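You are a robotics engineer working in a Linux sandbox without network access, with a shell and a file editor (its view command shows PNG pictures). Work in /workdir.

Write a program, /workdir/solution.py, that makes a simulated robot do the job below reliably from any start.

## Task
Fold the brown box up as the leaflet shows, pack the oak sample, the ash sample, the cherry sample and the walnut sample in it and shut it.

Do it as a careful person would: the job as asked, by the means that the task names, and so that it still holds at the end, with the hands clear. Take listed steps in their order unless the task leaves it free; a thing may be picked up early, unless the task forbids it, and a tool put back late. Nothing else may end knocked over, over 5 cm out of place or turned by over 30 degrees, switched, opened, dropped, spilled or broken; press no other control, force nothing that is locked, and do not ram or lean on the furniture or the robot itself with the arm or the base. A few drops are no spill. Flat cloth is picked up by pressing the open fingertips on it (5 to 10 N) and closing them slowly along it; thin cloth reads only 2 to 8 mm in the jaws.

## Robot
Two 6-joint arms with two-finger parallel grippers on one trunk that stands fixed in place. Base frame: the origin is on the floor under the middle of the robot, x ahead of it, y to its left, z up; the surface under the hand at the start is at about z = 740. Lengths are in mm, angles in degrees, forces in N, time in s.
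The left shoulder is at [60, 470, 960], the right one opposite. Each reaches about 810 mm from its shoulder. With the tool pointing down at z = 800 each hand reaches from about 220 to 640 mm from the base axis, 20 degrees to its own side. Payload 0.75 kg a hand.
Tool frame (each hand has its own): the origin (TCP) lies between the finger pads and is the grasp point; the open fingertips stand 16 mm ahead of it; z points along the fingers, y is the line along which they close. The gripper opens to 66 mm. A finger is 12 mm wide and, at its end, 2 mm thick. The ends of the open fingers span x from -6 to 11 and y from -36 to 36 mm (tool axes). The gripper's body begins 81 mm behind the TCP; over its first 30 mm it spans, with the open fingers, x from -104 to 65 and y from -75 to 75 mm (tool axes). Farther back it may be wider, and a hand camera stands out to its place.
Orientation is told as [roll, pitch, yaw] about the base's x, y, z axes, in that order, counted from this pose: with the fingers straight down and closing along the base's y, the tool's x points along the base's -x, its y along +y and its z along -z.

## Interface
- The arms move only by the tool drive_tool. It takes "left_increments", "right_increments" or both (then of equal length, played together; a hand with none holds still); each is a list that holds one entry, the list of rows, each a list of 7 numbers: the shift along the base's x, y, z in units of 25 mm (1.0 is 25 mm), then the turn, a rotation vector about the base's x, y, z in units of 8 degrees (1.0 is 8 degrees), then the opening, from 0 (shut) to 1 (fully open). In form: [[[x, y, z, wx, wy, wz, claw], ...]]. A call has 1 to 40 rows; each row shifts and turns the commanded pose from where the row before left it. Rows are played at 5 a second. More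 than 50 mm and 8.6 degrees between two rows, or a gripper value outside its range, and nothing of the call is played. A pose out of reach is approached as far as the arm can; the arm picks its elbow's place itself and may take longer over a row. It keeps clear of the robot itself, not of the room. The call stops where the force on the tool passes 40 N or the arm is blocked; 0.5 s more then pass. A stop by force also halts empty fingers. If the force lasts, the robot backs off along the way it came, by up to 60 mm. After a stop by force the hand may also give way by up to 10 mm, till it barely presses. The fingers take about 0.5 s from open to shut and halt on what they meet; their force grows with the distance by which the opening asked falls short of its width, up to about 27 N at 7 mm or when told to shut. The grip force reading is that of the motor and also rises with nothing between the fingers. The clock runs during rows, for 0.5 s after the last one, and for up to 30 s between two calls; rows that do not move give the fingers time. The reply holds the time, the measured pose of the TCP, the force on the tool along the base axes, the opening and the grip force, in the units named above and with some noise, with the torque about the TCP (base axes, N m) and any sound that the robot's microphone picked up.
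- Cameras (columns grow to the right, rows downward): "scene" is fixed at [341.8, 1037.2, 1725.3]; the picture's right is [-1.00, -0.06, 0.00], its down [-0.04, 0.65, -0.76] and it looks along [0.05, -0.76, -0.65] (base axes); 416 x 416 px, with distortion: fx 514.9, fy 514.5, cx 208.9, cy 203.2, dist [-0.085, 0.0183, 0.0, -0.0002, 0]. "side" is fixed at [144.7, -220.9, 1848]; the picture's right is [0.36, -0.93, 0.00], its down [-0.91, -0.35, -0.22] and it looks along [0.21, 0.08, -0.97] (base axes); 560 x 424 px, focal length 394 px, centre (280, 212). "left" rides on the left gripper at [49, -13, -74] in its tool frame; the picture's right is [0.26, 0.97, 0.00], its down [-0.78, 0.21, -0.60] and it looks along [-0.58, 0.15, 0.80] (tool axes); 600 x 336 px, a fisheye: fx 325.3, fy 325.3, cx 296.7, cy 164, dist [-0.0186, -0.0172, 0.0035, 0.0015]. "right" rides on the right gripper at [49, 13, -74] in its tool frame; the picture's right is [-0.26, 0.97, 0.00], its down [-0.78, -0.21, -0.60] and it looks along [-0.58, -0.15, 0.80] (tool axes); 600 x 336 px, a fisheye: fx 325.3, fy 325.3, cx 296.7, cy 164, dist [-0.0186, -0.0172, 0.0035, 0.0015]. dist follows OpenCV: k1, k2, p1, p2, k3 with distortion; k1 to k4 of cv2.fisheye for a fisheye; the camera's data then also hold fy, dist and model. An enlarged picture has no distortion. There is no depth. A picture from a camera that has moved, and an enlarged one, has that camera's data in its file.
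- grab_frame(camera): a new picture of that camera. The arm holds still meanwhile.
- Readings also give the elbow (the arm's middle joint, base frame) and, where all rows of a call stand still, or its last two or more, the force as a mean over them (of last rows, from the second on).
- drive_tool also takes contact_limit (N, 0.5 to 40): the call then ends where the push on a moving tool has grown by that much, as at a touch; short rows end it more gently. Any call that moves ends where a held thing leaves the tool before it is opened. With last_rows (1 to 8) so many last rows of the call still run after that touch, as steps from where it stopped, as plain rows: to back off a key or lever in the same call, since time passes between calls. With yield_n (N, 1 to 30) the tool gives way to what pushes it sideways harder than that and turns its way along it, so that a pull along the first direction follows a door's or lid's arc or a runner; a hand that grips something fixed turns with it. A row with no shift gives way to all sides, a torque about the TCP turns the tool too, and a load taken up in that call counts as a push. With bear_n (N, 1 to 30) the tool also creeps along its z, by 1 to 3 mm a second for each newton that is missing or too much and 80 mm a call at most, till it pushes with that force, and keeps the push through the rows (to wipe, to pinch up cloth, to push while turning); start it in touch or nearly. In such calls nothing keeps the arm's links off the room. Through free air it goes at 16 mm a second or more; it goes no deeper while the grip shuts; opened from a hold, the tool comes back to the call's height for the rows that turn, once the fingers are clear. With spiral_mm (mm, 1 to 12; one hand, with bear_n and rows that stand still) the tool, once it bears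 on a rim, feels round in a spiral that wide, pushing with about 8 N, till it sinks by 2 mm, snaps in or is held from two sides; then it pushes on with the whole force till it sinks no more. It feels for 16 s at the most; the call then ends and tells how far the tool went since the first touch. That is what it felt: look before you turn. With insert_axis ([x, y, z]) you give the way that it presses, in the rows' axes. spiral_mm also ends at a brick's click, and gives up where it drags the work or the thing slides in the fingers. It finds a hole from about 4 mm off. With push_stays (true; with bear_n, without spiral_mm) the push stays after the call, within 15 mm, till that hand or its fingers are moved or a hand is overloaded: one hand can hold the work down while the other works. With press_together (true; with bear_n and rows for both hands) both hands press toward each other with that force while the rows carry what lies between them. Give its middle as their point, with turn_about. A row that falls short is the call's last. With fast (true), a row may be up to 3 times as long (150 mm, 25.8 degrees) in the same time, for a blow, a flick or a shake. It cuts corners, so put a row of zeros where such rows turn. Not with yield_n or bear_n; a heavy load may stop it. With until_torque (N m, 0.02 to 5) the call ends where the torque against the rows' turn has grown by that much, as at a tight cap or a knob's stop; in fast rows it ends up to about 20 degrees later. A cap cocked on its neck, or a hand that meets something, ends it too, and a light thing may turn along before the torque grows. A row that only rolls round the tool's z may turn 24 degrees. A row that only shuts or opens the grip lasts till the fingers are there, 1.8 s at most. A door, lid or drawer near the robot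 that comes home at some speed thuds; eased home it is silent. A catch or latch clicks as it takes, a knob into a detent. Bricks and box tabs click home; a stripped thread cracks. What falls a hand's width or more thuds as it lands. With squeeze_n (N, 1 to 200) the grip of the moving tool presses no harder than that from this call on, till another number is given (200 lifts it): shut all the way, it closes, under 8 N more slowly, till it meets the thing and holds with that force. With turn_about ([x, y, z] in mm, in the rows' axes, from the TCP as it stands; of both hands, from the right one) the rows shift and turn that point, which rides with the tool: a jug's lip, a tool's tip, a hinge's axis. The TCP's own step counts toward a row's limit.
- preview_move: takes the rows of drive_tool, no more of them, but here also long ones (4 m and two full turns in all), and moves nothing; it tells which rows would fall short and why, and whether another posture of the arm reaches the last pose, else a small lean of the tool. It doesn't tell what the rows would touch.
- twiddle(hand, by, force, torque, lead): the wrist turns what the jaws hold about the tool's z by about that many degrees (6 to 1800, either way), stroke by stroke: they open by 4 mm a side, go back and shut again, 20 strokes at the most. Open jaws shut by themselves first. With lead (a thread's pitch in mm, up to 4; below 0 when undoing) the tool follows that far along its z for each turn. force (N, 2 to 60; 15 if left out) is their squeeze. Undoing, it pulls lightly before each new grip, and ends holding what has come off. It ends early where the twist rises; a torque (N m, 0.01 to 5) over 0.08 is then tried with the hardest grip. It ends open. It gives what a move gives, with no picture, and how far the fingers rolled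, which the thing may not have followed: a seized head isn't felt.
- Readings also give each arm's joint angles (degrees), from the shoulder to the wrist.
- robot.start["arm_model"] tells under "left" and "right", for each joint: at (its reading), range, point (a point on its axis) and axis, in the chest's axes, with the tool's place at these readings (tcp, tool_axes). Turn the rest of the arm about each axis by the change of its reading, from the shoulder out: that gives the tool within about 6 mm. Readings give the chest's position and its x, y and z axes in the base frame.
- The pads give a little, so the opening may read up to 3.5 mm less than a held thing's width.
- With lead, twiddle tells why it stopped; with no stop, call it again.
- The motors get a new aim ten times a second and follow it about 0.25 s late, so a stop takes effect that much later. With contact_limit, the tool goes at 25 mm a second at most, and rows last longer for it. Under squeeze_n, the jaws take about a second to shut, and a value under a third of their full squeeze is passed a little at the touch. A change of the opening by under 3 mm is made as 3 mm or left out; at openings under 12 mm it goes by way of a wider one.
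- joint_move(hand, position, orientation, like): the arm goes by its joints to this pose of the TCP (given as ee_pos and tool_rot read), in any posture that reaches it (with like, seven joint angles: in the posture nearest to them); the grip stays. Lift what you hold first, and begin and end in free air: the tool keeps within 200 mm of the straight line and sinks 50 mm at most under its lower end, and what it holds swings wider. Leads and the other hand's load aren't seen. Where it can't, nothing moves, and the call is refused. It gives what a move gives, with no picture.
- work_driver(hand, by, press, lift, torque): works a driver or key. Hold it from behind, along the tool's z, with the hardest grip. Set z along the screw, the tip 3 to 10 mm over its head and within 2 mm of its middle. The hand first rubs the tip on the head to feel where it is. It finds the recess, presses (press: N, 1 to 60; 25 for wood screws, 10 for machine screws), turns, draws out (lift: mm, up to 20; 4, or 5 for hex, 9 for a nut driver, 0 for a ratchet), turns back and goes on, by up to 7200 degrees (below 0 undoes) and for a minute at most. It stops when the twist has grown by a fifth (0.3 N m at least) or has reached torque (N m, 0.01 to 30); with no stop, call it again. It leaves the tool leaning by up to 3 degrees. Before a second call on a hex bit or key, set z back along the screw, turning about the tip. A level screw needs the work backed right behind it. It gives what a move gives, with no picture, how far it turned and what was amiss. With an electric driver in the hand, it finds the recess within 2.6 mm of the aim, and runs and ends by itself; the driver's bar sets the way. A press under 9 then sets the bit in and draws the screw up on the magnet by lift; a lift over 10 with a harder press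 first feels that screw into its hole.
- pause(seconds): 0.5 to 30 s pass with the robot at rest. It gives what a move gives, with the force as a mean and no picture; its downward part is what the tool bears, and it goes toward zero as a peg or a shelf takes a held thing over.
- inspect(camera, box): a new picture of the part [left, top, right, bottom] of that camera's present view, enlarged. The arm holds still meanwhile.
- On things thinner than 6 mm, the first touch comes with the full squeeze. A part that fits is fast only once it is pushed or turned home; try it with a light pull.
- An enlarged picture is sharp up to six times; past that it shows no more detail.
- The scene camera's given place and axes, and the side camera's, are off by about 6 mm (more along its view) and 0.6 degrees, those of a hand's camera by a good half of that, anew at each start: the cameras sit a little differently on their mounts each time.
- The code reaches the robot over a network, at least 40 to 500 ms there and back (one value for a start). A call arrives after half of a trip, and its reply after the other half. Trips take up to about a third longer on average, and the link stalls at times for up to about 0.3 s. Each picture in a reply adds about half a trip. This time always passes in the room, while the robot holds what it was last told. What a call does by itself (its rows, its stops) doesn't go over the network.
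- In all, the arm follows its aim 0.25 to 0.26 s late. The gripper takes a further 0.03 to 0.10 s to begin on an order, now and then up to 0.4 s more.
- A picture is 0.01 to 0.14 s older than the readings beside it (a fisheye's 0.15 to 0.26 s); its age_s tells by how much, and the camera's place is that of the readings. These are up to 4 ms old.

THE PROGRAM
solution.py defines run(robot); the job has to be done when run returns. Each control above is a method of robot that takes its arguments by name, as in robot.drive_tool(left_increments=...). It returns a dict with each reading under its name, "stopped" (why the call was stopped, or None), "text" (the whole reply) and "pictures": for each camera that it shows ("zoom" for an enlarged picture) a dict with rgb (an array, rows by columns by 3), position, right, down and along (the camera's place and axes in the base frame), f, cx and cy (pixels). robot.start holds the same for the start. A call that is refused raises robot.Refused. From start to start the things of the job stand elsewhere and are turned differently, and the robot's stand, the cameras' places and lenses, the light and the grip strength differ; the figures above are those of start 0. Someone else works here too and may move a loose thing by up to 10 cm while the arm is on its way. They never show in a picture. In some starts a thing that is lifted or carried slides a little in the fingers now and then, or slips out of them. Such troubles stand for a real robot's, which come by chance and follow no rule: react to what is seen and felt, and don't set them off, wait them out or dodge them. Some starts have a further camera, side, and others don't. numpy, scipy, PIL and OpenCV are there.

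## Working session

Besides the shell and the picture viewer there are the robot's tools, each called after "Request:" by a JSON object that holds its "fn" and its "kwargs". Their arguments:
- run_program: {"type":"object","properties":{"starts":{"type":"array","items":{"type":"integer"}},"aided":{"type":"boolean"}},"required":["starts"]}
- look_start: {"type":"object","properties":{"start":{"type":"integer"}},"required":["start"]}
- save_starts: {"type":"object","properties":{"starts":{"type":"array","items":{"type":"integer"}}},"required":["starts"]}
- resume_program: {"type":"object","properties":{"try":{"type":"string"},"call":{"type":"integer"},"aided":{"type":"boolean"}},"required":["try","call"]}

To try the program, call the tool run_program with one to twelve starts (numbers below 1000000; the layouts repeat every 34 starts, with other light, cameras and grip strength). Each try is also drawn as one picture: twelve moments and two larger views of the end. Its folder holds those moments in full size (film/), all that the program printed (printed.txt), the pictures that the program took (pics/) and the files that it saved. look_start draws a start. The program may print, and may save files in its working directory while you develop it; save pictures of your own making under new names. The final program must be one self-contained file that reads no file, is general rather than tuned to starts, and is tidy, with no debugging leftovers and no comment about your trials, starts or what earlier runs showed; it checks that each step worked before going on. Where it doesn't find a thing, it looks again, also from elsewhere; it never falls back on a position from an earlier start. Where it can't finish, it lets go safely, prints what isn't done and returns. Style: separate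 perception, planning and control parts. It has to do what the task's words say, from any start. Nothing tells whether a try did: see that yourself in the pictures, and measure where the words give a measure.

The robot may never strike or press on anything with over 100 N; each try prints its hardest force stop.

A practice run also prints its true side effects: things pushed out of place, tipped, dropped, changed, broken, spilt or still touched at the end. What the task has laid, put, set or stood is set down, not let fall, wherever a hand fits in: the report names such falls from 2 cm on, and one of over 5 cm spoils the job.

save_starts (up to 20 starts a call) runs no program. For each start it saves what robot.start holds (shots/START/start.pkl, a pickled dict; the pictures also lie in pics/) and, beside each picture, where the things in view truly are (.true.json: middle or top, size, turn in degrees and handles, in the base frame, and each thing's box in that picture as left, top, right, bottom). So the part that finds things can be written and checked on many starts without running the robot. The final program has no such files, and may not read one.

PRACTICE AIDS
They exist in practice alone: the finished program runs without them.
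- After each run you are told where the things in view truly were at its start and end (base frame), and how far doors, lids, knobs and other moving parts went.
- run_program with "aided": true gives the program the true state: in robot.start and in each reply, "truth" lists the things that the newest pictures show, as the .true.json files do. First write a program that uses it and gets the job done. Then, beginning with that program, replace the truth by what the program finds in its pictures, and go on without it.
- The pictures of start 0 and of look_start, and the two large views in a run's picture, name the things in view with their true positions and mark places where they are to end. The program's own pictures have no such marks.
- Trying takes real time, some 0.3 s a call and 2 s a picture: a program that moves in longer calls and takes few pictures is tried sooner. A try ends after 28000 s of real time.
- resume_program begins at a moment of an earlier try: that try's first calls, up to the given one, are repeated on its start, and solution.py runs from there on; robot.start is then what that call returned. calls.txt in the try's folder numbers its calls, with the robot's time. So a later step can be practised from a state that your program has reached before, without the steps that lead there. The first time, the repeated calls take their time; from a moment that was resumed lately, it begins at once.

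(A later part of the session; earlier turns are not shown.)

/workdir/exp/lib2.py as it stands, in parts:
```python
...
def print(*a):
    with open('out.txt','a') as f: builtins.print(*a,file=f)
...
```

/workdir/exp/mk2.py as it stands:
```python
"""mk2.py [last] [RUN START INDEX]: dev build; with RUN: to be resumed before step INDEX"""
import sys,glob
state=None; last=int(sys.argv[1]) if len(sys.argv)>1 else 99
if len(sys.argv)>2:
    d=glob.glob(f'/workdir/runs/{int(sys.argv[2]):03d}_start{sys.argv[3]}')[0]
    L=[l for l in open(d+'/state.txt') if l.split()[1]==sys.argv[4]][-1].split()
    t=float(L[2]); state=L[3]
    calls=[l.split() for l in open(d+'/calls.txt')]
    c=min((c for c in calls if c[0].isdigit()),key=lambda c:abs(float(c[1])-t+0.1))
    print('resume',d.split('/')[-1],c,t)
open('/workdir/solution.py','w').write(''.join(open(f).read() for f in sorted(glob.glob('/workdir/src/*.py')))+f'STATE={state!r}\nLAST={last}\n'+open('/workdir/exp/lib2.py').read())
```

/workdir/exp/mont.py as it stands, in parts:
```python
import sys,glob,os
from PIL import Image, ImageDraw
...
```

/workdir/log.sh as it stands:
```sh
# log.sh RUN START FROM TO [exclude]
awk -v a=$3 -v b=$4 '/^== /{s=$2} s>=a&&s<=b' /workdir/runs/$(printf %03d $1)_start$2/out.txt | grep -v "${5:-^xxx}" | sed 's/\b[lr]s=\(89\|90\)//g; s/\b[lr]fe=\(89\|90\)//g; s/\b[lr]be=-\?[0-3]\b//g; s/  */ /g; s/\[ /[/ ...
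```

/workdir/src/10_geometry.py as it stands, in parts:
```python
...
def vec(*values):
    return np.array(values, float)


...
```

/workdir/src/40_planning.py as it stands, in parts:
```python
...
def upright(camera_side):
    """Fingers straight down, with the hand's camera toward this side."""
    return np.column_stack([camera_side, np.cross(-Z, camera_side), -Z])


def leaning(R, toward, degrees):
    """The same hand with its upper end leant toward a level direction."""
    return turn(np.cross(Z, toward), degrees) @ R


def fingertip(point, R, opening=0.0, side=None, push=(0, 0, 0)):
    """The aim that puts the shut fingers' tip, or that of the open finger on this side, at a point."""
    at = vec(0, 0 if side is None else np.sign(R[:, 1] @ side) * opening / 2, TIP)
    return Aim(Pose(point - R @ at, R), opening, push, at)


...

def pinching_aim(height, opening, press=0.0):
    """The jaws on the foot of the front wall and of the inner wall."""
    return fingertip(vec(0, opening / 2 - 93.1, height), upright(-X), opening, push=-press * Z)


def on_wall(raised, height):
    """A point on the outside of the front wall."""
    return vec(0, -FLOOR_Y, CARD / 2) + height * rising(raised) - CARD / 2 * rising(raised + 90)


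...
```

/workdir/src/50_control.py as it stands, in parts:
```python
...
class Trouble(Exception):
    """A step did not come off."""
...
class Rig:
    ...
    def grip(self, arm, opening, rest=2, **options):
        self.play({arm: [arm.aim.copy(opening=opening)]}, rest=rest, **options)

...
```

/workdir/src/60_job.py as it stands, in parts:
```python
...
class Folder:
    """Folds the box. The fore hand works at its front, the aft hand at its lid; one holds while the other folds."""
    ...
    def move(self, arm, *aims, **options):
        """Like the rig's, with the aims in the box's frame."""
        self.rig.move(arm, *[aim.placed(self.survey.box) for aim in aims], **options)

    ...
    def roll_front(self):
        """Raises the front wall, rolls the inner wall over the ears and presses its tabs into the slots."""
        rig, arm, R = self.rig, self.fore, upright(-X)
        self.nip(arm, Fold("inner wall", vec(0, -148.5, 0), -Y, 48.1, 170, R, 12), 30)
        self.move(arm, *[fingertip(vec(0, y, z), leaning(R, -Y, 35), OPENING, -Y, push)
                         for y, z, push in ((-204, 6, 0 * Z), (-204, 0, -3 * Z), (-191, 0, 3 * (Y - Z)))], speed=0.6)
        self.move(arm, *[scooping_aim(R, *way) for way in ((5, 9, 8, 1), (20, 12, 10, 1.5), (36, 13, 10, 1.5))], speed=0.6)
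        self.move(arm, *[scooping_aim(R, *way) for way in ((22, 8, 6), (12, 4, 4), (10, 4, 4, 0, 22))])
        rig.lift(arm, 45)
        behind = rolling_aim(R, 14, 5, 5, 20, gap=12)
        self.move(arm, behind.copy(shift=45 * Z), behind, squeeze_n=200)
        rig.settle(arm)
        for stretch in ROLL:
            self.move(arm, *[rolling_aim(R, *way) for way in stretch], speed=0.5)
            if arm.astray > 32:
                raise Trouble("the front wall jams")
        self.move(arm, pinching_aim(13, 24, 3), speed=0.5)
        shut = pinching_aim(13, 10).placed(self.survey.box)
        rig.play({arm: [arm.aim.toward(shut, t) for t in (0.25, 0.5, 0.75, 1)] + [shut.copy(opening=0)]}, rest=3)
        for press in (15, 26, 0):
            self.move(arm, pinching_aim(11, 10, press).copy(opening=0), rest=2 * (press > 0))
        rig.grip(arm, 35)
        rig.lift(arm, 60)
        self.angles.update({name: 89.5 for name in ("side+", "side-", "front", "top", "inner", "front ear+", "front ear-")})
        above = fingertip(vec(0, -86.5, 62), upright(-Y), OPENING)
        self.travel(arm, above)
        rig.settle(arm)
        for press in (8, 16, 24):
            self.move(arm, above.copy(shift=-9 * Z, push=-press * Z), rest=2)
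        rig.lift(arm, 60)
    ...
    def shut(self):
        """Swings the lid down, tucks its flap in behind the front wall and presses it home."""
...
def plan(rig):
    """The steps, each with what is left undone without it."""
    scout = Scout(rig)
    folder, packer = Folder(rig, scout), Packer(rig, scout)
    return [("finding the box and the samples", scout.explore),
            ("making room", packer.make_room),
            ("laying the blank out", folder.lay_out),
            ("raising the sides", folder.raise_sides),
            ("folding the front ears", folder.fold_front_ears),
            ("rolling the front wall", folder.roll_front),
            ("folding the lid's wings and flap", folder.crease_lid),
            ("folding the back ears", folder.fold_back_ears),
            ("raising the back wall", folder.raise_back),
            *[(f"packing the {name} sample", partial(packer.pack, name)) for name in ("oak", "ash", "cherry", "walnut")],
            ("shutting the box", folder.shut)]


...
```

View /workdir/runs/051_start9/film.png

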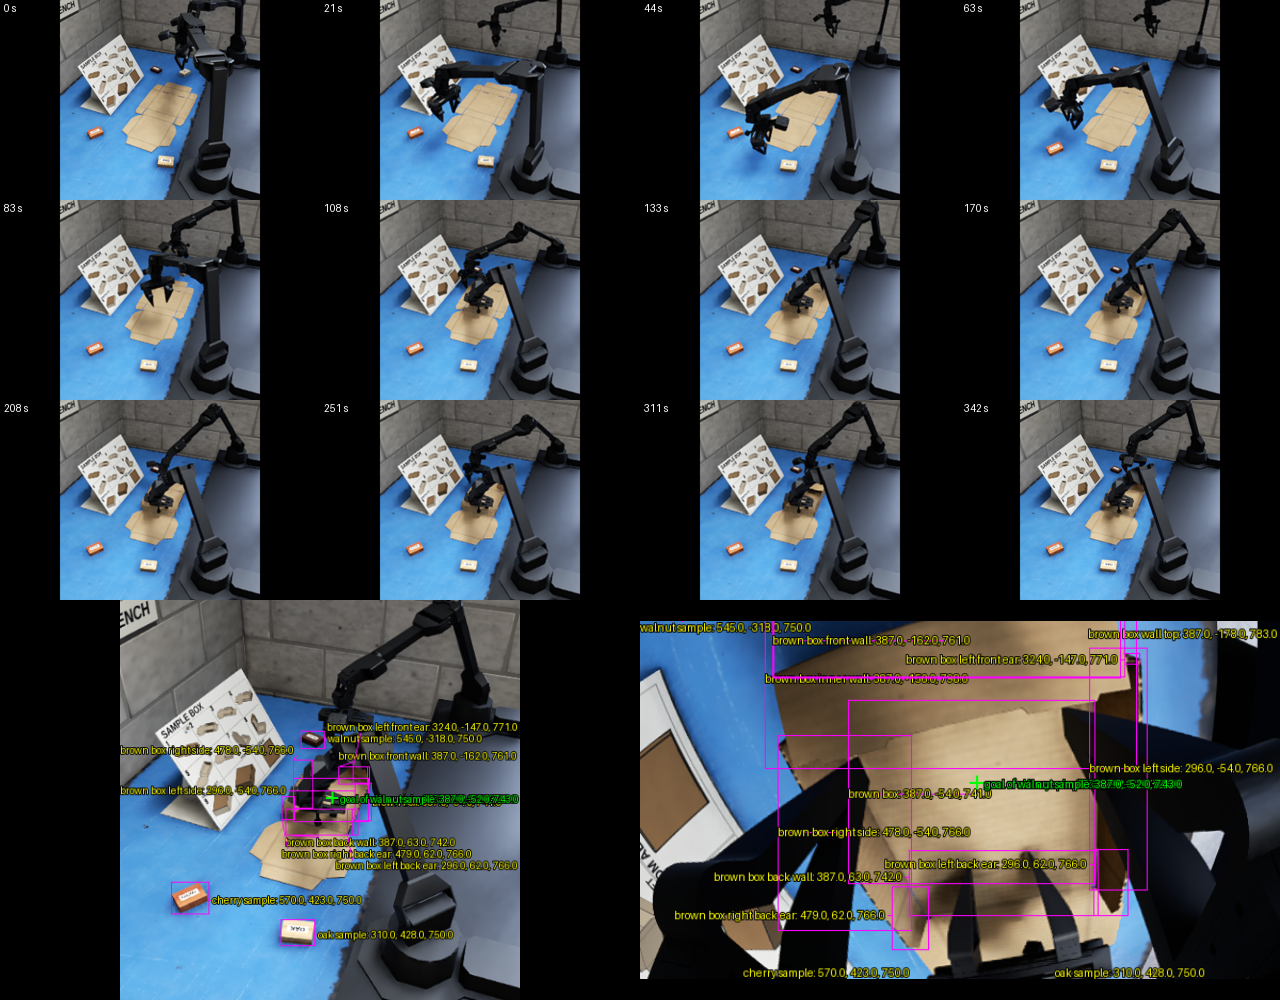

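```bash
cd /workdir && python3 - <<'E'
p='src/60_job.py'; s=open(p).read()
s=s.replace('''                raise Trouble("the front wall jams")
        self.move(arm, pinching_aim(13, 24, 3), speed=0.5)
''','''                raise Trouble("the front wall jams")

    def lock_front(self):
        """Pinches the foot of the rolled wall and presses its tabs into the slots."""
        rig, arm = self.rig, self.fore
        self.move(arm, pinching_aim(13, 24, 3), speed=0.5)
''')
s=s.replace('''            ("folding the lid's wings''','''            ("locking its tabs", folder.lock_front),
            ("folding the lid's wings''')
s=s.replace('"""Raises the front wall, rolls the inner wall over the ears and presses its tabs into the slots."""','"""Raises the front wall and rolls the inner wall over the ears."""')
open(p,'w').write(s)
p='exp/mk2.py'; s=open(p).read()
s=s.replace("+open('/workdir/exp/lib2.py').read())","+open('/workdir/exp/lib2.py').read()+(open(os.environ['EXTRA']).read() if 'EXTRA' in os.environ else ''))").replace("import sys,glob","import sys,glob,os")
open(p,'w').write(s)
E
cat > exp/x1.py <<'E'

def _lock(self):
    rig,arm=self.rig,self.fore
    def pin(h,o,press=0,lean=0,out=0):
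        a=fingertip(vec(0,max(o,10)/2-93.1,h),leaning(upright(-X),-Y,lean),o,push=-press*Z-out*Y); return a
    self.move(arm,pin(18,24,3),speed=0.5)
    for name,h,lean,sq,out,lean2 in (('A',16,0,200,0,0),('B',20,0,16,0,0),('C',18,7,200,0,7),('D',20,7,16,0,7),('E',18,8,200,0,-6),('F',20,7,20,6,7)):
        print('variant',name,h,lean,sq,out,lean2)
        self.move(arm,pin(h,22,0,lean),speed=0.5)
        self.move(arm,pin(h,10,0,lean),pin(h,0,0,lean),speed=0.3,rest=3,squeeze_n=sq)
        self.move(arm,pin(h-2,0,15,lean,out),rest=2)
        self.move(arm,pin(h-8,0,22,lean2,out),rest=5,speed=0.5)
        self.move(arm,pin(h-8,0,0,lean2),rest=1)
        self.move(arm,pin(h-8,20,0,lean2),rest=1,squeeze_n=200)
        self.move(arm,pin(20,20,0,0),rest=1)
Folder.lock_front=_lock
E
EXTRA=exp/x1.py python3 exp/mk2.py 6 50 9 5
```

```text
resume 050_start9 ['114', '251.9', 's', 'pause'] 251.9
```

Request:
{"fn": "resume_program", "kwargs": {"try": "050_start9", "call": 114, "aided": true}}

```text
start 9: the program ran to its end; ended at 391 s after 70 calls; force stops 0; side effects: sample box is still touched; sample box front is still touched; picture: runs/052_start9/film.png
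truly, at the start (base frame, mm): brown box middle [366.0, -12.0, 741.0], turned -4.0 degrees; oak sample middle [249.0, 384.0, 750.0], turned 12.0 degrees; brown box inside top [366.0, -10.0, 743.0], turned -4.0 degrees; ash sample middle [355.0, -348.0, 750.0], turned 64.0 degrees; cherry sample middle [621.0, 335.0, 750.0], turned -127.0 degrees; walnut sample middle [545.0, -318.0, 750.0], turned -18.0 degrees; brown box left front ear middle [246.0, -121.0, 741.0], turned to -0.0 degrees (shut 90.0, open 0.0); brown box left back ear middle [263.0, 113.0, 741.0], turned to 0.0 degrees (shut 90.0, open 0.0); brown box front wall middle [357.0, -128.0, 741.0], turned to -0.0 degrees (shut 90.0, open 0.0); brown box wall top middle [355.0, -156.0, 741.0], turned to -0.0 degrees (shut 90.0, open 0.0); brown box left side middle [255.0, -3.0, 741.0], turned to 0.0 degrees (shut 90.0, open 0.0); brown box inner wall middle [353.0, -184.0, 741.0], turned to 0.0 degrees (shut 90.0, open 0.0); brown box back wall middle [375.0, 105.0, 741.0], turned to -0.0 degrees (shut 90.0, open 0.0); brown box left lid wing middle [282.0, 227.0, 741.0], turned to 0.0 degrees (shut 90.0, open 0.0); brown box lid middle [383.0, 216.0, 741.0], turned to 0.0 degrees (shut 90.0, open 0.0); brown box right front ear middle [468.0, -137.0, 741.0], turned to -0.0 degrees (shut 90.0, open 0.0)
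truly, at the end (base frame, mm): brown box middle [386.0, -55.0, 741.0], turned 0.0 degrees; oak sample middle [310.0, 428.0, 750.0], turned 12.0 degrees; brown box inside top [386.0, -53.0, 743.0], turned 0.0 degrees; ash sample middle [355.0, -348.0, 750.0], turned 64.0 degrees; cherry sample middle [570.0, 423.0, 750.0], turned -126.0 degrees; walnut sample middle [545.0, -318.0, 750.0], turned -18.0 degrees; brown box inner wall middle [386.0, -139.0, 768.0], turned to 101.8 degrees (shut 90.0, open 0.0); brown box front wall middle [386.0, -146.0, 767.0], turned to 89.6 degrees (shut 90.0, open 0.0); brown box wall top middle [386.0, -143.0, 792.0], turned to 77.1 degrees (shut 90.0, open 0.0); brown box back wall middle [387.0, 62.0, 742.0], turned to 0.6 degrees (shut 90.0, open 0.0); brown box left front ear middle [328.0, -143.0, 767.0], turned to 89.6 degrees (shut 90.0, open 0.0); brown box right front ear middle [443.0, -143.0, 767.0], turned to 89.6 degrees (shut 90.0, open 0.0); brown box right back ear middle [475.0, 61.0, 766.0], turned to -1.0 degrees (shut 90.0, open 0.0); brown box left back ear middle [300.0, 62.0, 766.0], turned to -0.9 degrees (shut 90.0, open 0.0); brown box right side middle [473.0, -55.0, 767.0], turned to 88.8 degrees (shut 90.0, open 0.0); brown box left side middle [299.0, -54.0, 767.0], turned to 88.8 degrees (shut 90.0, open 0.0)
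truly, parts that move: brown box left front ear turns from 90 (shut) to 0 (open) degrees: -0 at the start, -0 to 109.8 on the way, 89.6 at the end; brown box left back ear turns from 90 (shut) to 0 (open) degrees: 0 at the start, -1 to 0 on the way, -0.9 at the end; brown box front wall turns from 90 (shut) to 0 (open) degrees: -0 at the start, -0.2 to 90.5 on the way, 89.6 at the end; brown box wall top turns from 90 (shut) to 0 (open) degrees: -0 at the start, -0 to 80.8 on the way, 77.1 at the end; brown box left side turns from 90 (shut) to 0 (open) degrees: 0 at the start, 0 to 91.8 on the way, 88.8 at the end; brown box inner wall turns from 90 (shut) to 0 (open) degrees: 0 at the start, 0 to 112.6 on the way, 101.8 at the end; brown box back wall turns from 90 (shut) to 0 (open) degrees: -0 at the start, -0 to 0.7 on the way, 0.6 at the end; brown box left lid wing turns from 90 (shut) to 0 (open) degrees: 0 at the start, 0 to 0 on the way, 0 at the end
```

```bash
cd /workdir && ./log.sh 52 9 5 5 | tail -11;  grep -A60 "^== 6" runs/052_start9/out.txt | sed 's/B(.*//; s/[lr]s=[0-9]* //g; s/_lock//; s/  */ /g' | cut -c1-130
```

```text
292 roll_front R[-1 -207 23] e[-1 1 -1] F[1 -0 1] w20 iw=8 wt=4 fw=13 rs=79 ls=79 lfe=80 rfe=85 B(0,2,1) 
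297 roll_front R[-2 -148 69] e[-2 0 -1] F[-5 -6 4] w30 iw=25 wt=28 fw=33 lfe=80 rfe=85 rs=79 ls=79 B(0,2,1) 
299 roll_front R[-2 -117 69] e[-2 -2 -2] F[-5 -7 2] w50 iw=27 wt=56 fw=37 lfe=80 rfe=85 rs=79 ls=79 B(0,2,1) 
301 roll_front R[-2 -77 67] e[-2 -3 -3] F[-5 -6 3] w58 iw=26 wt=65 fw=66 lfe=85 rfe=85 rs=79 ls=78 B(0,2,1) 
302 roll_front R[-3 -64 63] e[-3 1 0] F[-4 -4 7] w58 wt=65 iw=25 fw=78 lfe=102 rfe=100 rs=80 ls=79 B(0,2,1) 
304 roll_front R[-2 -58 54] e[-2 4 -0] F[-2 -1 7] w59 wt=71 iw=27 fw=84 lfe=110 rfe=109 rs=86 ls=86 B(0,2,1) 
305 roll_front R[-2 -58 47] e[-2 2 -1] F[-3 1 11] w59 wt=81 iw=27 fw=84 lfe=106 rfe=107 rs=92 ls=92 B(0,2,1) 
306 roll_front R[-2 -58 46] e[-2 3 6] F[-3 1 20] w59 wt=80 iw=29 fw=84 lfe=106 rfe=106 rs=92 ls=92 B(0,2,1) 
307 roll_front R[-2 -58 46] e[-2 7 14] F[-5 1 26] w58 wt=77 iw=33 fw=84 lfe=105 rfe=106 rs=92 ls=92 B(0,2,1) 
309 roll_front R[-2 -64 41] e[-2 1 9] F[-6 -8 20] w31 wt=53 iw=71 fw=87 rfe=101 rs=92 ls=85 B(0,2,1) 
310 roll_front R[-0 -72 22] e[-0 0 -2] F[1 -0 4] w21 iw=86 wt=74 fw=88 rs=88 ls=88 B(0,2,1) 
== 6 locking its tabs real 53 oak[310, 428, 750]12/0 ash[355, -348, 750]64/0 che[570, 423, 750]-126/0 wal[545, -318, 750]-18/0
313 R[-2 -81 16] e[-2 -0 -2] F[-4 -3 3] w25 iw=85 fw=88 wt=73 lfe=89 rfe=89 rbe=-1 
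variant A 16 0 200 0 0
314 R[-1 -82 16] e[-1 -0 0] F[-1 -0 4] w20 iw=89 fw=90 wt=75 lfe=91 rfe=91 rbe=-1 
321 R[-0 -88 16] e[-0 0 -0] F[4 5 -4] w9 iw=109 fw=90 wt=72 lfe=90 rfe=90 rbe=-1 
324 R[-1 -88 14] e[-1 0 -0] F[-1 -1 20] w8 iw=108 fw=90 wt=72 lfe=90 rfe=90 rbe=-1 
326 R[-1 -88 14] e[-1 0 6] F[-5 -4 35] w8 iw=108 fw=90 wt=73 lfe=90 rfe=90 rbe=-1 
327 R[-1 -88 14] e[-1 0 6] F[-7 -7 13] w8 iw=107 fw=90 wt=73 lfe=90 rfe=90 rbe=-1 
329 R[1 -83 9] e[1 0 1] F[-3 -5 3] w19 iw=102 fw=89 wt=66 rfe=90 lfe=90 rbe=-1 
330 R[-1 -84 16] e[-1 -1 -4] F[2 1 -5] w18 iw=102 fw=89 wt=65 lfe=90 rfe=90 rbe=-1 
variant B 20 0 16 0 0
332 R[-1 -82 19] e[-1 -0 -1] F[-2 -3 -2] w20 iw=99 fw=89 wt=64 lfe=90 rfe=90 rbe=-1 
334 R[-1 -88 19] e[-1 0 -1] F[5 6 -0] w8 iw=113 fw=90 wt=67 lfe=90 rfe=90 rbe=-1 
336 R[-1 -88 19] e[-1 0 1] F[-1 0 21] w8 iw=113 fw=90 wt=67 lfe=90 rfe=90 rbe=-1 
338 R[-1 -88 18] e[-1 0 6] F[-4 -2 35] w8 iw=108 fw=90 wt=72 lfe=90 rfe=90 rbe=-1 
340 R[-1 -88 18] e[-1 0 6] F[-5 -4 12] w8 iw=107 fw=90 wt=74 lfe=90 rfe=90 rbe=-1 
341 R[-0 -83 13] e[-0 0 1] F[-6 -4 1] w20 iw=106 fw=90 wt=73 lfe=90 rfe=90 rbe=-1 
342 R[-0 -83 20] e[-0 0 0] F[0 -0 -3] w20 iw=106 fw=90 wt=73 lfe=90 rfe=90 rbe=-1 
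variant C 18 7 200 0 7
343 R[1 -83 18] e[1 -1 -0] F[5 5 -3] w20 iw=106 fw=90 wt=73 rfe=90 lfe=90 rbe=-1 
346 R[1 -87 17] e[1 1 -1] F[7 9 -0] w9 iw=108 fw=90 wt=73 rfe=90 lfe=90 rbe=-1 
347 R[1 -87 17] e[1 1 1] F[3 3 19] w9 iw=108 fw=90 wt=73 rfe=90 lfe=90 rbe=-1 
349 R[1 -87 17] e[1 1 7] F[1 1 38] w9 iw=107 fw=90 wt=74 rfe=90 lfe=90 rbe=-1 
351 R[1 -87 17] e[1 1 7] F[-5 -4 15] w9 iw=106 fw=90 wt=74 rfe=90 lfe=90 rbe=-1 
352 R[-1 -83 10] e[-1 -0 -0] F[-4 -5 1] w20 iw=106 fw=90 wt=73 lfe=90 rfe=90 rbe=-1 
353 R[-1 -83 21] e[-1 0 1] F[-3 -4 2] w21 iw=106 fw=90 wt=73 lfe=90 rfe=90 rbe=-1 
variant D 20 7 16 0 7
355 R[2 -83 20] e[2 -1 0] F[4 4 -3] w20 iw=106 fw=90 wt=73 rfe=90 lfe=90 rbe=-1 
357 R[2 -87 20] e[2 1 0] F[6 6 -1] w10 iw=107 fw=90 wt=73 rfe=90 lfe=90 rbe=-1 
359 R[2 -87 20] e[2 1 2] F[1 2 20] w10 iw=107 fw=90 wt=74 rfe=90 lfe=90 rbe=-1 
361 R[1 -87 9] e[1 1 -3] F[4 6 22] w10 fw=90 iw=105 wt=75 rfe=90 lfe=90 rbe=-1 
363 R[1 -88 9] e[1 0 -3] F[2 3 1] w10 fw=90 iw=104 wt=76 rfe=90 lfe=90 rbe=-1 
364 R[-0 -83 12] e[-0 -0 -0] F[-5 -5 2] w20 iw=104 fw=90 wt=75 rfe=90 lfe=90 rbe=-1 
365 R[0 -83 20] e[0 -0 -0] F[-2 -3 2] w20 iw=104 fw=90 wt=75 rfe=90 lfe=90 rbe=-1 
variant E 18 8 200 0 -6
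368 R[3 -83 18] e[3 -1 0] F[4 5 -3] w23 iw=104 fw=90 wt=75 rfe=90 lfe=90 rbe=-1 
370 R[2 -87 18] e[2 1 -0] F[8 9 1] w10 iw=106 fw=90 wt=74 rfe=90 lfe=90 rbe=-1 
372 R[2 -87 18] e[2 1 2] F[4 5 20] w10 iw=106 fw=90 wt=74 rfe=90 lfe=90 rbe=-1 
375 R[3 -89 16] e[3 -1 6] F[-5 -7 33] w9 iw=101 fw=90 wt=80 rfe=90 lfe=90 rbe=-1 
377 R[3 -89 16] e[3 -0 6] F[-7 -9 10] w9 iw=101 fw=90 wt=80 rfe=90 lfe=90 
378 R[-1 -84 10] e[-1 -1 0] F[-4 -6 2] w20 iw=101 fw=90 wt=78 rfe=90 lfe=90 
379 R[1 -84 20] e[1 -1 -0] F[3 3 -3] w20 iw=101 fw=90 wt=78 rfe=90 lfe=90 
variant F 20 7 20 6 7
381 R[2 -83 20] e[2 -1 0] F[4 4 -2] w20 iw=101 fw=90 wt=78 rfe=90 lfe=90 
383 R[3 -88 20] e[3 1 -0] F[6 7 -0] w10 iw=102 fw=90 wt=78 rfe=90 lfe=90 
385 R[3 -88 20] e[3 0 2] F[3 12 21] w10 iw=102 fw=90 wt=78 rfe=90 lfe=90 
387 R[3 -88 17] e[3 0 5] F[1 10 32] w10 iw=102 fw=90 wt=78 rfe=90 lfe=90 
388 R[3 -88 17] e[3 0 5] F[-2 -1 9] w10 iw=102 fw=90 wt=78 rfe=90 lfe=90 
390 R[-1 -83 12] e[-1 -0 -0] F[-4 -6 2] w20 iw=102 fw=90 wt=77 rfe=90 lfe=90 
391 R[-2 -83 21] e[-2 -0 1] F[-3 -3 2] w20 iw=102 fw=90 wt=77 lfe=90 rfe=90 
END real 123 clock 391 iw=102 fw=90 wt=77 lfe=90 rfe=90 oak[310, 428, 750]12/0 ash[355, -348, 750]64/0 che[570, 423, 750]-126/0 wa
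```

```bash
cd /workdir && python3 - <<'E'
p='src/60_job.py'; s=open(p).read()
old=s[s.index("        self.move(arm, pinching_aim(13, 24, 3), speed=0.5)"):s.index("        rig.grip(arm, 35)")]
new='''        self.move(arm, pinching_aim(16, 24, 0, 3), speed=0.5)
        for _ in range(2):
            self.move(arm, pinching_aim(16, 20, 8), pinching_aim(16, 10, 8), pinching_aim(16, 0, 8), speed=0.35, rest=3)
            self.move(arm, pinching_aim(15, 0, 8, 15), pinching_aim(14, 0, -7, 19), speed=0.5, rest=4)
            self.move(arm, pinching_aim(14, 0, -7), pinching_aim(14, 18, -7), speed=0.7)
'''
s=s.replace(old,new); open(p,'w').write(s)
p='src/40_planning.py'; s=open(p).read()
old=s[s.index("def pinching_aim"):s.index("def on_wall")]
new='''def pinching_aim(height, opening, lean, press=0.0):
    """The jaws on the foot of the front wall and of the inner wall, the hand leaning outward."""
    return fingertip(vec(0, max(opening, 10) / 2 - 93.1, height), leaning(upright(-X), -Y, lean), opening, push=-press * Z)


'''
s=s.replace(old,new); open(p,'w').write(s)
E
python3 exp/mk2.py
```

```text
(no output)
```

Request:
{"fn": "run_program", "kwargs": {"starts": [1,2,3,4,5,6,7,17,27,32], "aided": true}}

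```text
start 1: the program ran to its end; ended at 896 s after 406 calls; force stops 0; side effects: none; picture: runs/053_start1/film.png
truly, at the start (base frame, mm): brown box middle [393.0, 30.0, 741.0], turned 34.0 degrees; oak sample middle [539.0, 250.0, 750.0], turned 17.0 degrees; brown box inside top [392.0, 31.0, 743.0], turned 34.0 degrees; ash sample middle [444.0, -440.0, 750.0], turned -23.0 degrees; cherry sample middle [522.0, 384.0, 750.0], turned -27.0 degrees; walnut sample middle [652.0, -266.0, 750.0], turned -70.0 degrees; brown box left front ear middle [367.0, -130.0, 741.0], turned to -0.0 degrees (shut 90.0, open 0.0); brown box left side middle [301.0, -34.0, 741.0], turned to 0.0 degrees (shut 90.0, open 0.0); brown box back wall middle [327.0, 126.0, 741.0], turned to -0.0 degrees (shut 90.0, open 0.0); brown box front wall middle [459.0, -67.0, 741.0], turned to -0.0 degrees (shut 90.0, open 0.0); brown box lid middle [264.0, 218.0, 741.0], turned to 0.0 degrees (shut 90.0, open 0.0); brown box wall top middle [475.0, -90.0, 741.0], turned to -0.0 degrees (shut 90.0, open 0.0); brown box inner wall middle [491.0, -113.0, 741.0], turned to 0.0 degrees (shut 90.0, open 0.0); brown box right back ear middle [419.0, 188.0, 741.0], turned to 0.0 degrees (shut 90.0, open 0.0); brown box right lid wing middle [346.0, 278.0, 741.0], turned to 0.0 degrees (shut 90.0, open 0.0); brown box left back ear middle [235.0, 62.0, 741.0], turned to 0.0 degrees (shut 90.0, open 0.0)
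truly, at the end (base frame, mm): brown box middle [396.0, -82.0, 741.0], turned -1.0 degrees; oak sample middle [428.0, -47.0, 753.0], turned -91.0 degrees; brown box inside top [396.0, -80.0, 743.0], turned -1.0 degrees; ash sample middle [426.0, -116.0, 753.0], turned 90.0 degrees; cherry sample middle [366.0, -39.0, 753.0], turned -90.0 degrees; walnut sample middle [364.0, -116.0, 753.0], turned -90.0 degrees; brown box inner wall middle [394.0, -194.0, 794.0], turned to 70.8 degrees (shut 90.0, open 0.0); brown box back wall middle [397.0, 10.0, 767.0], turned to 90.1 degrees (shut 90.0, open 0.0); brown box lid flap middle [395.0, -166.0, 769.0], turned to 81.8 degrees (shut 90.0, open 0.0); brown box wall top middle [394.0, -213.0, 776.0], turned to 34.0 degrees (shut 90.0, open 0.0); brown box lid middle [396.0, -77.0, 790.0], turned to 90.7 degrees (shut 90.0, open 0.0); brown box right front ear middle [452.0, -173.0, 767.0], turned to 85.6 degrees (shut 90.0, open 0.0); brown box left back ear middle [338.0, 6.0, 767.0], turned to 93.4 degrees (shut 90.0, open 0.0); brown box front wall middle [394.0, -193.0, 757.0], turned to 38.7 degrees (shut 90.0, open 0.0); brown box right back ear middle [457.0, -3.0, 767.0], turned to 108.2 degrees (shut 90.0, open 0.0); brown box left front ear middle [337.0, -171.0, 767.0], turned to 85.4 degrees (shut 90.0, open 0.0)
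truly, parts that move: brown box left front ear turns from 90 (shut) to 0 (open) degrees: -0 at the start, -0 to 141.3 on the way, 85.4 at the end; brown box left side turns from 90 (shut) to 0 (open) degrees: 0 at the start, 0 to 133.3 on the way, 87.1 at the end; brown box back wall turns from 90 (shut) to 0 (open) degrees: -0 at the start, -0.3 to 90.6 on the way, 90.1 at the end; brown box front wall turns from 90 (shut) to 0 (open) degrees: -0 at the start, -0.2 to 91.9 on the way, 38.7 at the end; brown box lid turns from 90 (shut) to 0 (open) degrees: 0 at the start, -0.8 to 90.7 on the way, 90.7 at the end; brown box wall top turns from 90 (shut) to 0 (open) degrees: -0 at the start, -0 to 61.6 on the way, 34 at the end; brown box inner wall turns from 90 (shut) to 0 (open) degrees: 0 at the start, 0 to 121.6 on the way, 70.8 at the end; brown box right back ear turns from 90 (shut) to 0 (open) degrees: 0 at the start, -0.1 to 165.4 on the way, 108.2 at the end

start 2: the program ran to its end; ended at 916 s after 360 calls; force stops 0; side effects: none; picture: runs/053_start2/film.png
truly, at the start (base frame, mm): brown box middle [398.0, -232.0, 741.0], turned -9.0 degrees; oak sample middle [395.0, 304.0, 750.0], turned 64.0 degrees; brown box inside top [398.0, -230.0, 743.0], turned -9.0 degrees; ash sample middle [335.0, -484.0, 750.0], turned -164.0 degrees; cherry sample middle [535.0, 169.0, 750.0], turned -121.0 degrees; walnut sample middle [650.0, -445.0, 750.0], turned -173.0 degrees; brown box front wall middle [379.0, -347.0, 741.0], turned to -0.0 degrees (shut 90.0, open 0.0); brown box left lid wing middle [334.0, 13.0, 741.0], turned to 0.0 degrees (shut 90.0, open 0.0); brown box wall top middle [375.0, -375.0, 741.0], turned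 to -0.0 degrees (shut 90.0, open 0.0); brown box inner wall middle [371.0, -402.0, 741.0], turned to 0.0 degrees (shut 90.0, open 0.0); brown box left front ear middle [269.0, -330.0, 741.0], turned to -0.0 degrees (shut 90.0, open 0.0); brown box left back ear middle [306.0, -99.0, 741.0], turned to 0.0 degrees (shut 90.0, open 0.0); brown box right front ear middle [489.0, -365.0, 741.0], turned to -0.0 degrees (shut 90.0, open 0.0); brown box lid middle [434.0, -6.0, 741.0], turned to 0.0 degrees (shut 90.0, open 0.0); brown box left side middle [288.0, -214.0, 741.0], turned to 0.0 degrees (shut 90.0, open 0.0); brown box back wall middle [416.0, -116.0, 741.0], turned to -0.0 degrees (shut 90.0, open 0.0)
truly, at the end (base frame, mm): brown box middle [376.0, -89.0, 741.0], turned 1.0 degrees; oak sample middle [417.0, -36.0, 753.0], turned 92.0 degrees; brown box inside top [376.0, -87.0, 743.0], turned 1.0 degrees; ash sample middle [409.0, -117.0, 753.0], turned 92.0 degrees; cherry sample middle [359.0, -41.0, 753.0], turned 88.0 degrees; walnut sample middle [650.0, -445.0, 750.0], turned -173.0 degrees; brown box left back ear middle [311.0, 0.0, 771.0], turned to 86.1 degrees (shut 90.0, open 0.0); brown box back wall middle [374.0, 23.0, 756.0], turned to 36.3 degrees (shut 90.0, open 0.0); brown box left side middle [285.0, -90.0, 766.0], turned to 79.8 degrees (shut 90.0, open 0.0); brown box right back ear middle [439.0, 2.0, 772.0], turned to 88.1 degrees (shut 90.0, open 0.0); brown box right side middle [468.0, -87.0, 766.0], turned to 77.2 degrees (shut 90.0, open 0.0); brown box left front ear middle [315.0, -184.0, 771.0], turned to 78.9 degrees (shut 90.0, open 0.0); brown box inner wall middle [377.0, -190.0, 797.0], turned to 68.0 degrees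 (shut 90.0, open 0.0); brown box front wall middle [378.0, -196.0, 761.0], turned to 50.2 degrees (shut 90.0, open 0.0); brown box right front ear middle [441.0, -178.0, 772.0], turned to 85.7 degrees (shut 90.0, open 0.0); brown box lid middle [372.0, 114.0, 821.0], turned to -0.8 degrees (shut 90.0, open 0.0)
truly, parts that move: brown box front wall turns from 90 (shut) to 0 (open) degrees: -0 at the start, -0.3 to 91.8 on the way, 50.2 at the end; brown box left lid wing turns from 90 (shut) to 0 (open) degrees: 0 at the start, 0 to 161.8 on the way, 94.4 at the end; brown box wall top turns from 90 (shut) to 0 (open) degrees: -0 at the start, -0 to 69.1 on the way, 37.6 at the end; brown box inner wall turns from 90 (shut) to 0 (open) degrees: 0 at the start, 0 to 116.9 on the way, 68 at the end; brown box left front ear turns from 90 (shut) to 0 (open) degrees: -0 at the start, -3.5 to 135.7 on the way, 78.9 at the end; brown box left back ear turns from 90 (shut) to 0 (open) degrees: 0 at the start, -3.5 to 154.6 on the way, 86.1 at the end; brown box right front ear turns from 90 (shut) to 0 (open) degrees: -0 at the start, -0 to 147.6 on the way, 85.7 at the end; brown box lid turns from 90 (shut) to 0 (open) degrees: 0 at the start, -1.1 to 9.6 on the way, -0.8 at the end

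start 3: the program ran to its end; ended at 290 s after 134 calls; force stops 1, the hardest at 41 N; side effects: sample box is still touched; sample box front is still touched; sample box inner is still touched; picture: runs/053_start3/film.png
truly, at the start (base frame, mm): brown box middle [426.0, -78.0, 741.0], turned -10.0 degrees; oak sample middle [338.0, 358.0, 750.0], turned -99.0 degrees; brown box inside top [426.0, -77.0, 743.0], turned -10.0 degrees; ash sample middle [455.0, -431.0, 750.0], turned 85.0 degrees; cherry sample middle [430.0, 377.0, 750.0], turned -61.0 degrees; walnut sample middle [664.0, -274.0, 750.0], turned 73.0 degrees; brown box left lid wing middle [365.0, 167.0, 741.0], turned to 0.0 degrees (shut 90.0, open 0.0); brown box left back ear middle [336.0, 55.0, 741.0], turned to 0.0 degrees (shut 90.0, open 0.0); brown box left front ear middle [296.0, -175.0, 741.0], turned to -0.0 degrees (shut 90.0, open 0.0); brown box lid middle [465.0, 147.0, 741.0], turned to 0.0 degrees (shut 90.0, open 0.0); brown box front wall middle [406.0, -193.0, 741.0], turned to -0.0 degrees (shut 90.0, open 0.0); brown box back wall middle [446.0, 37.0, 741.0], turned to -0.0 degrees (shut 90.0, open 0.0); brown box wall top middle [401.0, -221.0, 741.0], turned to -0.0 degrees (shut 90.0, open 0.0); brown box left side middle [316.0, -59.0, 741.0], turned to 0.0 degrees (shut 90.0, open 0.0); brown box inner wall middle [397.0, -249.0, 741.0], turned to 0.0 degrees (shut 90.0, open 0.0); brown box lid flap middle [483.0, 252.0, 741.0], turned to 0.0 degrees (shut 90.0, open 0.0)
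truly, at the end (base frame, mm): brown box middle [400.0, -63.0, 741.0], turned 0.0 degrees; oak sample middle [338.0, 358.0, 750.0], turned -99.0 degrees; brown box inside top [400.0, -62.0, 743.0], turned 0.0 degrees; ash sample middle [455.0, -431.0, 750.0], turned 85.0 degrees; cherry sample middle [430.0, 377.0, 750.0], turned -61.0 degrees; walnut sample middle [620.0, -371.0, 750.0], turned 73.0 degrees; brown box wall top middle [399.0, -152.0, 794.0], turned to 47.9 degrees (shut 90.0, open 0.0); brown box inner wall middle [399.0, -128.0, 785.0], turned to 68.5 degrees (shut 90.0, open 0.0); brown box front wall middle [399.0, -155.0, 767.0], turned to 89.9 degrees (shut 90.0, open 0.0); brown box back wall middle [401.0, 53.0, 742.0], turned to 0.3 degrees (shut 90.0, open 0.0); brown box left front ear middle [339.0, -150.0, 769.0], turned to 93.2 degrees (shut 90.0, open 0.0); brown box right front ear middle [459.0, -150.0, 769.0], turned to 93.2 degrees (shut 90.0, open 0.0); brown box left back ear middle [311.0, 53.0, 766.0], turned to -0.2 degrees (shut 90.0, open 0.0); brown box right back ear middle [490.0, 52.0, 766.0], turned to -0.7 degrees (shut 90.0, open 0.0); brown box left side middle [311.0, -63.0, 766.0], turned to 84.1 degrees (shut 90.0, open 0.0); brown box right side middle [489.0, -64.0, 767.0], turned to 84.1 degrees (shut 90.0, open 0.0)
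truly, parts that move: brown box left lid wing turns from 90 (shut) to 0 (open) degrees: 0 at the start, 0 to 0.3 on the way, 0.3 at the end; brown box left back ear turns from 90 (shut) to 0 (open) degrees: 0 at the start, -0.2 to 0.2 on the way, -0.2 at the end; brown box left front ear turns from 90 (shut) to 0 (open) degrees: -0 at the start, -0 to 143.4 on the way, 93.2 at the end; brown box lid turns from 90 (shut) to 0 (open) degrees: 0 at the start, -0.5 to 0 on the way, -0.4 at the end; brown box front wall turns from 90 (shut) to 0 (open) degrees: -0 at the start, -0.2 to 91.5 on the way, 89.9 at the end; brown box back wall turns from 90 (shut) to 0 (open) degrees: -0 at the start, -0 to 0.6 on the way, 0.3 at the end; brown box wall top turns from 90 (shut) to 0 (open) degrees: -0 at the start, -0 to 68.7 on the way, 47.9 at the end; brown box left side turns from 90 (shut) to 0 (open) degrees: 0 at the start, 0 to 130.8 on the way, 84.1 at the end

start 4: the program ran to its end; ended at 338 s after 156 calls; force stops 1, the hardest at 40 N; side effects: sample box is still touched; sample box front is still touched; sample box inner is still touched; picture: runs/053_start4/film.png
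truly, at the start (base frame, mm): brown box middle [378.0, -18.0, 741.0], turned 8.0 degrees; oak sample middle [435.0, 376.0, 750.0], turned -59.0 degrees; brown box inside top [378.0, -17.0, 743.0], turned 8.0 degrees; ash sample middle [278.0, -448.0, 750.0], turned -92.0 degrees; cherry sample middle [536.0, 299.0, 750.0], turned 92.0 degrees; walnut sample middle [534.0, -368.0, 750.0], turned -165.0 degrees; brown box left front ear middle [284.0, -150.0, 741.0], turned to -0.0 degrees (shut 90.0, open 0.0); brown box front wall middle [394.0, -134.0, 741.0], turned to -0.0 degrees (shut 90.0, open 0.0); brown box wall top middle [398.0, -162.0, 741.0], turned to -0.0 degrees (shut 90.0, open 0.0); brown box inner wall middle [402.0, -190.0, 741.0], turned to 0.0 degrees (shut 90.0, open 0.0); brown box left side middle [267.0, -34.0, 741.0], turned to 0.0 degrees (shut 90.0, open 0.0); brown box left back ear middle [251.0, 81.0, 741.0], turned to 0.0 degrees (shut 90.0, open 0.0); brown box back wall middle [362.0, 97.0, 741.0], turned to -0.0 degrees (shut 90.0, open 0.0); brown box right front ear middle [505.0, -119.0, 741.0], turned to -0.0 degrees (shut 90.0, open 0.0); brown box left lid wing middle [245.0, 197.0, 741.0], turned to 0.0 degrees (shut 90.0, open 0.0); brown box lid middle [346.0, 208.0, 741.0], turned to 0.0 degrees (shut 90.0, open 0.0)
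truly, at the end (base frame, mm): brown box middle [396.0, -66.0, 741.0], turned 4.0 degrees; oak sample middle [455.0, 396.0, 750.0], turned -10.0 degrees; brown box inside top [396.0, -65.0, 743.0], turned 4.0 degrees; ash sample middle [278.0, -448.0, 750.0], turned -92.0 degrees; cherry sample middle [515.0, 481.0, 750.0], turned -179.0 degrees; walnut sample middle [534.0, -368.0, 750.0], turned -165.0 degrees; brown box wall top middle [402.0, -157.0, 794.0], turned to 42.7 degrees (shut 90.0, open 0.0); brown box inner wall middle [401.0, -135.0, 782.0], turned to 86.2 degrees (shut 90.0, open 0.0); brown box front wall middle [402.0, -158.0, 767.0], turned to 88.6 degrees (shut 90.0, open 0.0); brown box back wall middle [388.0, 50.0, 741.0], turned to 0.2 degrees (shut 90.0, open 0.0); brown box right front ear middle [461.0, -150.0, 769.0], turned to 90.6 degrees (shut 90.0, open 0.0); brown box left front ear middle [342.0, -158.0, 769.0], turned to 90.6 degrees (shut 90.0, open 0.0); brown box right back ear middle [477.0, 56.0, 766.0], turned to -0.6 degrees (shut 90.0, open 0.0); brown box left back ear middle [299.0, 44.0, 766.0], turned to -0.3 degrees (shut 90.0, open 0.0); brown box right side middle [485.0, -60.0, 766.0], turned to 84.3 degrees (shut 90.0, open 0.0); brown box left side middle [307.0, -72.0, 767.0], turned to 84.3 degrees (shut 90.0, open 0.0)
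truly, parts that move: brown box left front ear turns from 90 (shut) to 0 (open) degrees: -0 at the start, -0 to 137.6 on the way, 90.6 at the end; brown box front wall turns from 90 (shut) to 0 (open) degrees: -0 at the start, -0.3 to 91.5 on the way, 88.6 at the end; brown box wall top turns from 90 (shut) to 0 (open) degrees: -0 at the start, -0 to 53.1 on the way, 42.7 at the end; brown box inner wall turns from 90 (shut) to 0 (open) degrees: 0 at the start, 0 to 90.3 on the way, 86.2 at the end; brown box left side turns from 90 (shut) to 0 (open) degrees: 0 at the start, 0 to 132.8 on the way, 84.3 at the end; brown box left back ear turns from 90 (shut) to 0 (open) degrees: 0 at the start, -0.3 to 0.2 on the way, -0.3 at the end; brown box back wall turns from 90 (shut) to 0 (open) degrees: -0 at the start, -0.4 to 0.5 on the way, 0.2 at the end; brown box right front ear turns from 90 (shut) to 0 (open) degrees: -0 at the start, -0.7 to 148.4 on the way, 90.6 at the end

start 5: the program ran to its end; ended at 895 s after 345 calls; force stops 1, the hardest at 40 N; side effects: sample box inner is still touched; picture: runs/053_start5/film.png
truly, at the start (base frame, mm): brown box middle [377.0, -136.0, 741.0], turned 24.0 degrees; oak sample middle [487.0, 379.0, 750.0], turned -68.0 degrees; brown box inside top [376.0, -134.0, 743.0], turned 24.0 degrees; ash sample middle [479.0, -383.0, 750.0], turned 66.0 degrees; cherry sample middle [328.0, 257.0, 750.0], turned 127.0 degrees; walnut sample middle [362.0, -437.0, 750.0], turned -137.0 degrees; brown box front wall middle [425.0, -242.0, 741.0], turned to -0.0 degrees (shut 90.0, open 0.0); brown box left front ear middle [323.0, -289.0, 741.0], turned to -0.0 degrees (shut 90.0, open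 0.0); brown box wall top middle [436.0, -268.0, 741.0], turned to -0.0 degrees (shut 90.0, open 0.0); brown box inner wall middle [448.0, -294.0, 741.0], turned to 0.0 degrees (shut 90.0, open 0.0); brown box left side middle [275.0, -181.0, 741.0], turned to 0.0 degrees (shut 90.0, open 0.0); brown box lid middle [284.0, 73.0, 741.0], turned to 0.0 degrees (shut 90.0, open 0.0); brown box back wall middle [329.0, -29.0, 741.0], turned to -0.0 degrees (shut 90.0, open 0.0); brown box right lid wing middle [375.0, 117.0, 741.0], turned to 0.0 degrees (shut 90.0, open 0.0); brown box right back ear middle [431.0, 16.0, 741.0], turned to 0.0 degrees (shut 90.0, open 0.0); brown box right front ear middle [527.0, -197.0, 741.0], turned to -0.0 degrees (shut 90.0, open 0.0)
truly, at the end (base frame, mm): brown box middle [400.0, -68.0, 741.0], turned 2.0 degrees; oak sample middle [428.0, -20.0, 753.0], turned -87.0 degrees; brown box inside top [400.0, -66.0, 743.0], turned 2.0 degrees; ash sample middle [431.0, -101.0, 753.0], turned 93.0 degrees; cherry sample middle [365.0, -22.0, 753.0], turned 93.0 degrees; walnut sample middle [370.0, -105.0, 753.0], turned -88.0 degrees; brown box inner wall middle [404.0, -172.0, 788.0], turned to 85.6 degrees (shut 90.0, open 0.0); brown box wall top middle [405.0, -196.0, 780.0], turned to 38.5 degrees (shut 90.0, open 0.0); brown box front wall middle [404.0, -177.0, 759.0], turned to 44.0 degrees (shut 90.0, open 0.0); brown box left front ear middle [346.0, -158.0, 767.0], turned to 90.1 degrees (shut 90.0, open 0.0); brown box right front ear middle [461.0, -151.0, 767.0], turned to 94.9 degrees (shut 90.0, open 0.0); brown box left side middle [313.0, -71.0, 767.0], turned to 89.8 degrees (shut 90.0, open 0.0); brown box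 right side middle [487.0, -64.0, 767.0], turned to 88.8 degrees (shut 90.0, open 0.0); brown box left back ear middle [338.0, 18.0, 767.0], turned to 90.3 degrees (shut 90.0, open 0.0); brown box right back ear middle [455.0, 23.0, 767.0], turned to 89.8 degrees (shut 90.0, open 0.0); brown box back wall middle [395.0, 43.0, 757.0], turned to 38.8 degrees (shut 90.0, open 0.0)
truly, parts that move: brown box front wall turns from 90 (shut) to 0 (open) degrees: -0 at the start, -0.2 to 91.6 on the way, 44 at the end; brown box left front ear turns from 90 (shut) to 0 (open) degrees: -0 at the start, -0.1 to 139.3 on the way, 90.1 at the end; brown box wall top turns from 90 (shut) to 0 (open) degrees: -0 at the start, -0 to 60.9 on the way, 38.5 at the end; brown box inner wall turns from 90 (shut) to 0 (open) degrees: 0 at the start, 0 to 121.7 on the way, 85.6 at the end; brown box left side turns from 90 (shut) to 0 (open) degrees: 0 at the start, 0 to 133.7 on the way, 89.8 at the end; brown box lid turns from 90 (shut) to 0 (open) degrees: 0 at the start, -1 to 10 on the way, -0.4 at the end; brown box back wall turns from 90 (shut) to 0 (open) degrees: -0 at the start, -0.2 to 39.1 on the way, 38.8 at the end; brown box right lid wing turns from 90 (shut) to 0 (open) degrees: 0 at the start, 0 to 172 on the way, 100.8 at the end

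start 6: the program ran to its end; ended at 312 s after 146 calls; force stops 1, the hardest at 42 N; side effects: sample box front is still touched; sample box inner is still touched; picture: runs/053_start6/film.png
truly, at the start (base frame, mm): brown box middle [366.0, -114.0, 741.0], turned -32.0 degrees; oak sample middle [450.0, 451.0, 750.0], turned 125.0 degrees; brown box inside top [367.0, -112.0, 743.0], turned -32.0 degrees; ash sample middle [393.0, -411.0, 750.0], turned -64.0 degrees; cherry sample middle [268.0, 170.0, 750.0], turned 12.0 degrees; walnut sample middle [649.0, -421.0, 750.0], turned 133.0 degrees; brown box left back ear middle [332.0, 44.0, 741.0], turned to 0.0 degrees (shut 90.0, open 0.0); brown box left lid wing middle [401.0, 137.0, 741.0], turned to 0.0 degrees (shut 90.0, open 0.0); brown box back wall middle [427.0, -14.0, 741.0], turned to -0.0 degrees (shut 90.0, open 0.0); brown box lid middle [485.0, 81.0, 741.0], turned to 0.0 degrees (shut 90.0, open 0.0); brown box right front ear middle [400.0, -272.0, 741.0], turned to -0.0 degrees (shut 90.0, open 0.0); brown box left side middle [271.0, -55.0, 741.0], turned to 0.0 degrees (shut 90.0, open 0.0); brown box wall top middle [290.0, -238.0, 741.0], turned to -0.0 degrees (shut 90.0, open 0.0); brown box front wall middle [305.0, -213.0, 741.0], turned to -0.0 degrees (shut 90.0, open 0.0); brown box inner wall middle [276.0, -261.0, 741.0], turned to 0.0 degrees (shut 90.0, open 0.0); brown box right side middle [461.0, -172.0, 741.0], turned to 0.0 degrees (shut 90.0, open 0.0)
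truly, at the end (base frame, mm): brown box middle [403.0, -68.0, 742.0], turned 0.0 degrees; oak sample middle [450.0, 451.0, 750.0], turned 125.0 degrees; brown box inside top [403.0, -67.0, 743.0], turned 0.0 degrees; ash sample middle [393.0, -411.0, 750.0], turned -64.0 degrees; cherry sample middle [499.0, 355.0, 750.0], turned -14.0 degrees; walnut sample middle [649.0, -421.0, 750.0], turned 133.0 degrees; brown box wall top middle [403.0, -159.0, 794.0], turned to 51.2 degrees (shut 90.0, open 0.0); brown box inner wall middle [403.0, -137.0, 780.0], turned to 80.6 degrees (shut 90.0, open 0.0); brown box front wall middle [403.0, -161.0, 767.0], turned to 88.4 degrees (shut 90.0, open 0.0); brown box back wall middle [403.0, 48.0, 742.0], turned to 0.1 degrees (shut 90.0, open 0.0); brown box left front ear middle [344.0, -156.0, 769.0], turned to 90.5 degrees (shut 90.0, open 0.0); brown box right front ear middle [463.0, -156.0, 769.0], turned to 90.5 degrees (shut 90.0, open 0.0); brown box right back ear middle [493.0, 48.0, 766.0], turned to -1.1 degrees (shut 90.0, open 0.0); brown box left back ear middle [315.0, 48.0, 766.0], turned to -0.3 degrees (shut 90.0, open 0.0); brown box right side middle [492.0, -68.0, 767.0], turned to 85.1 degrees (shut 90.0, open 0.0); brown box left side middle [315.0, -68.0, 767.0], turned to 85.1 degrees (shut 90.0, open 0.0)
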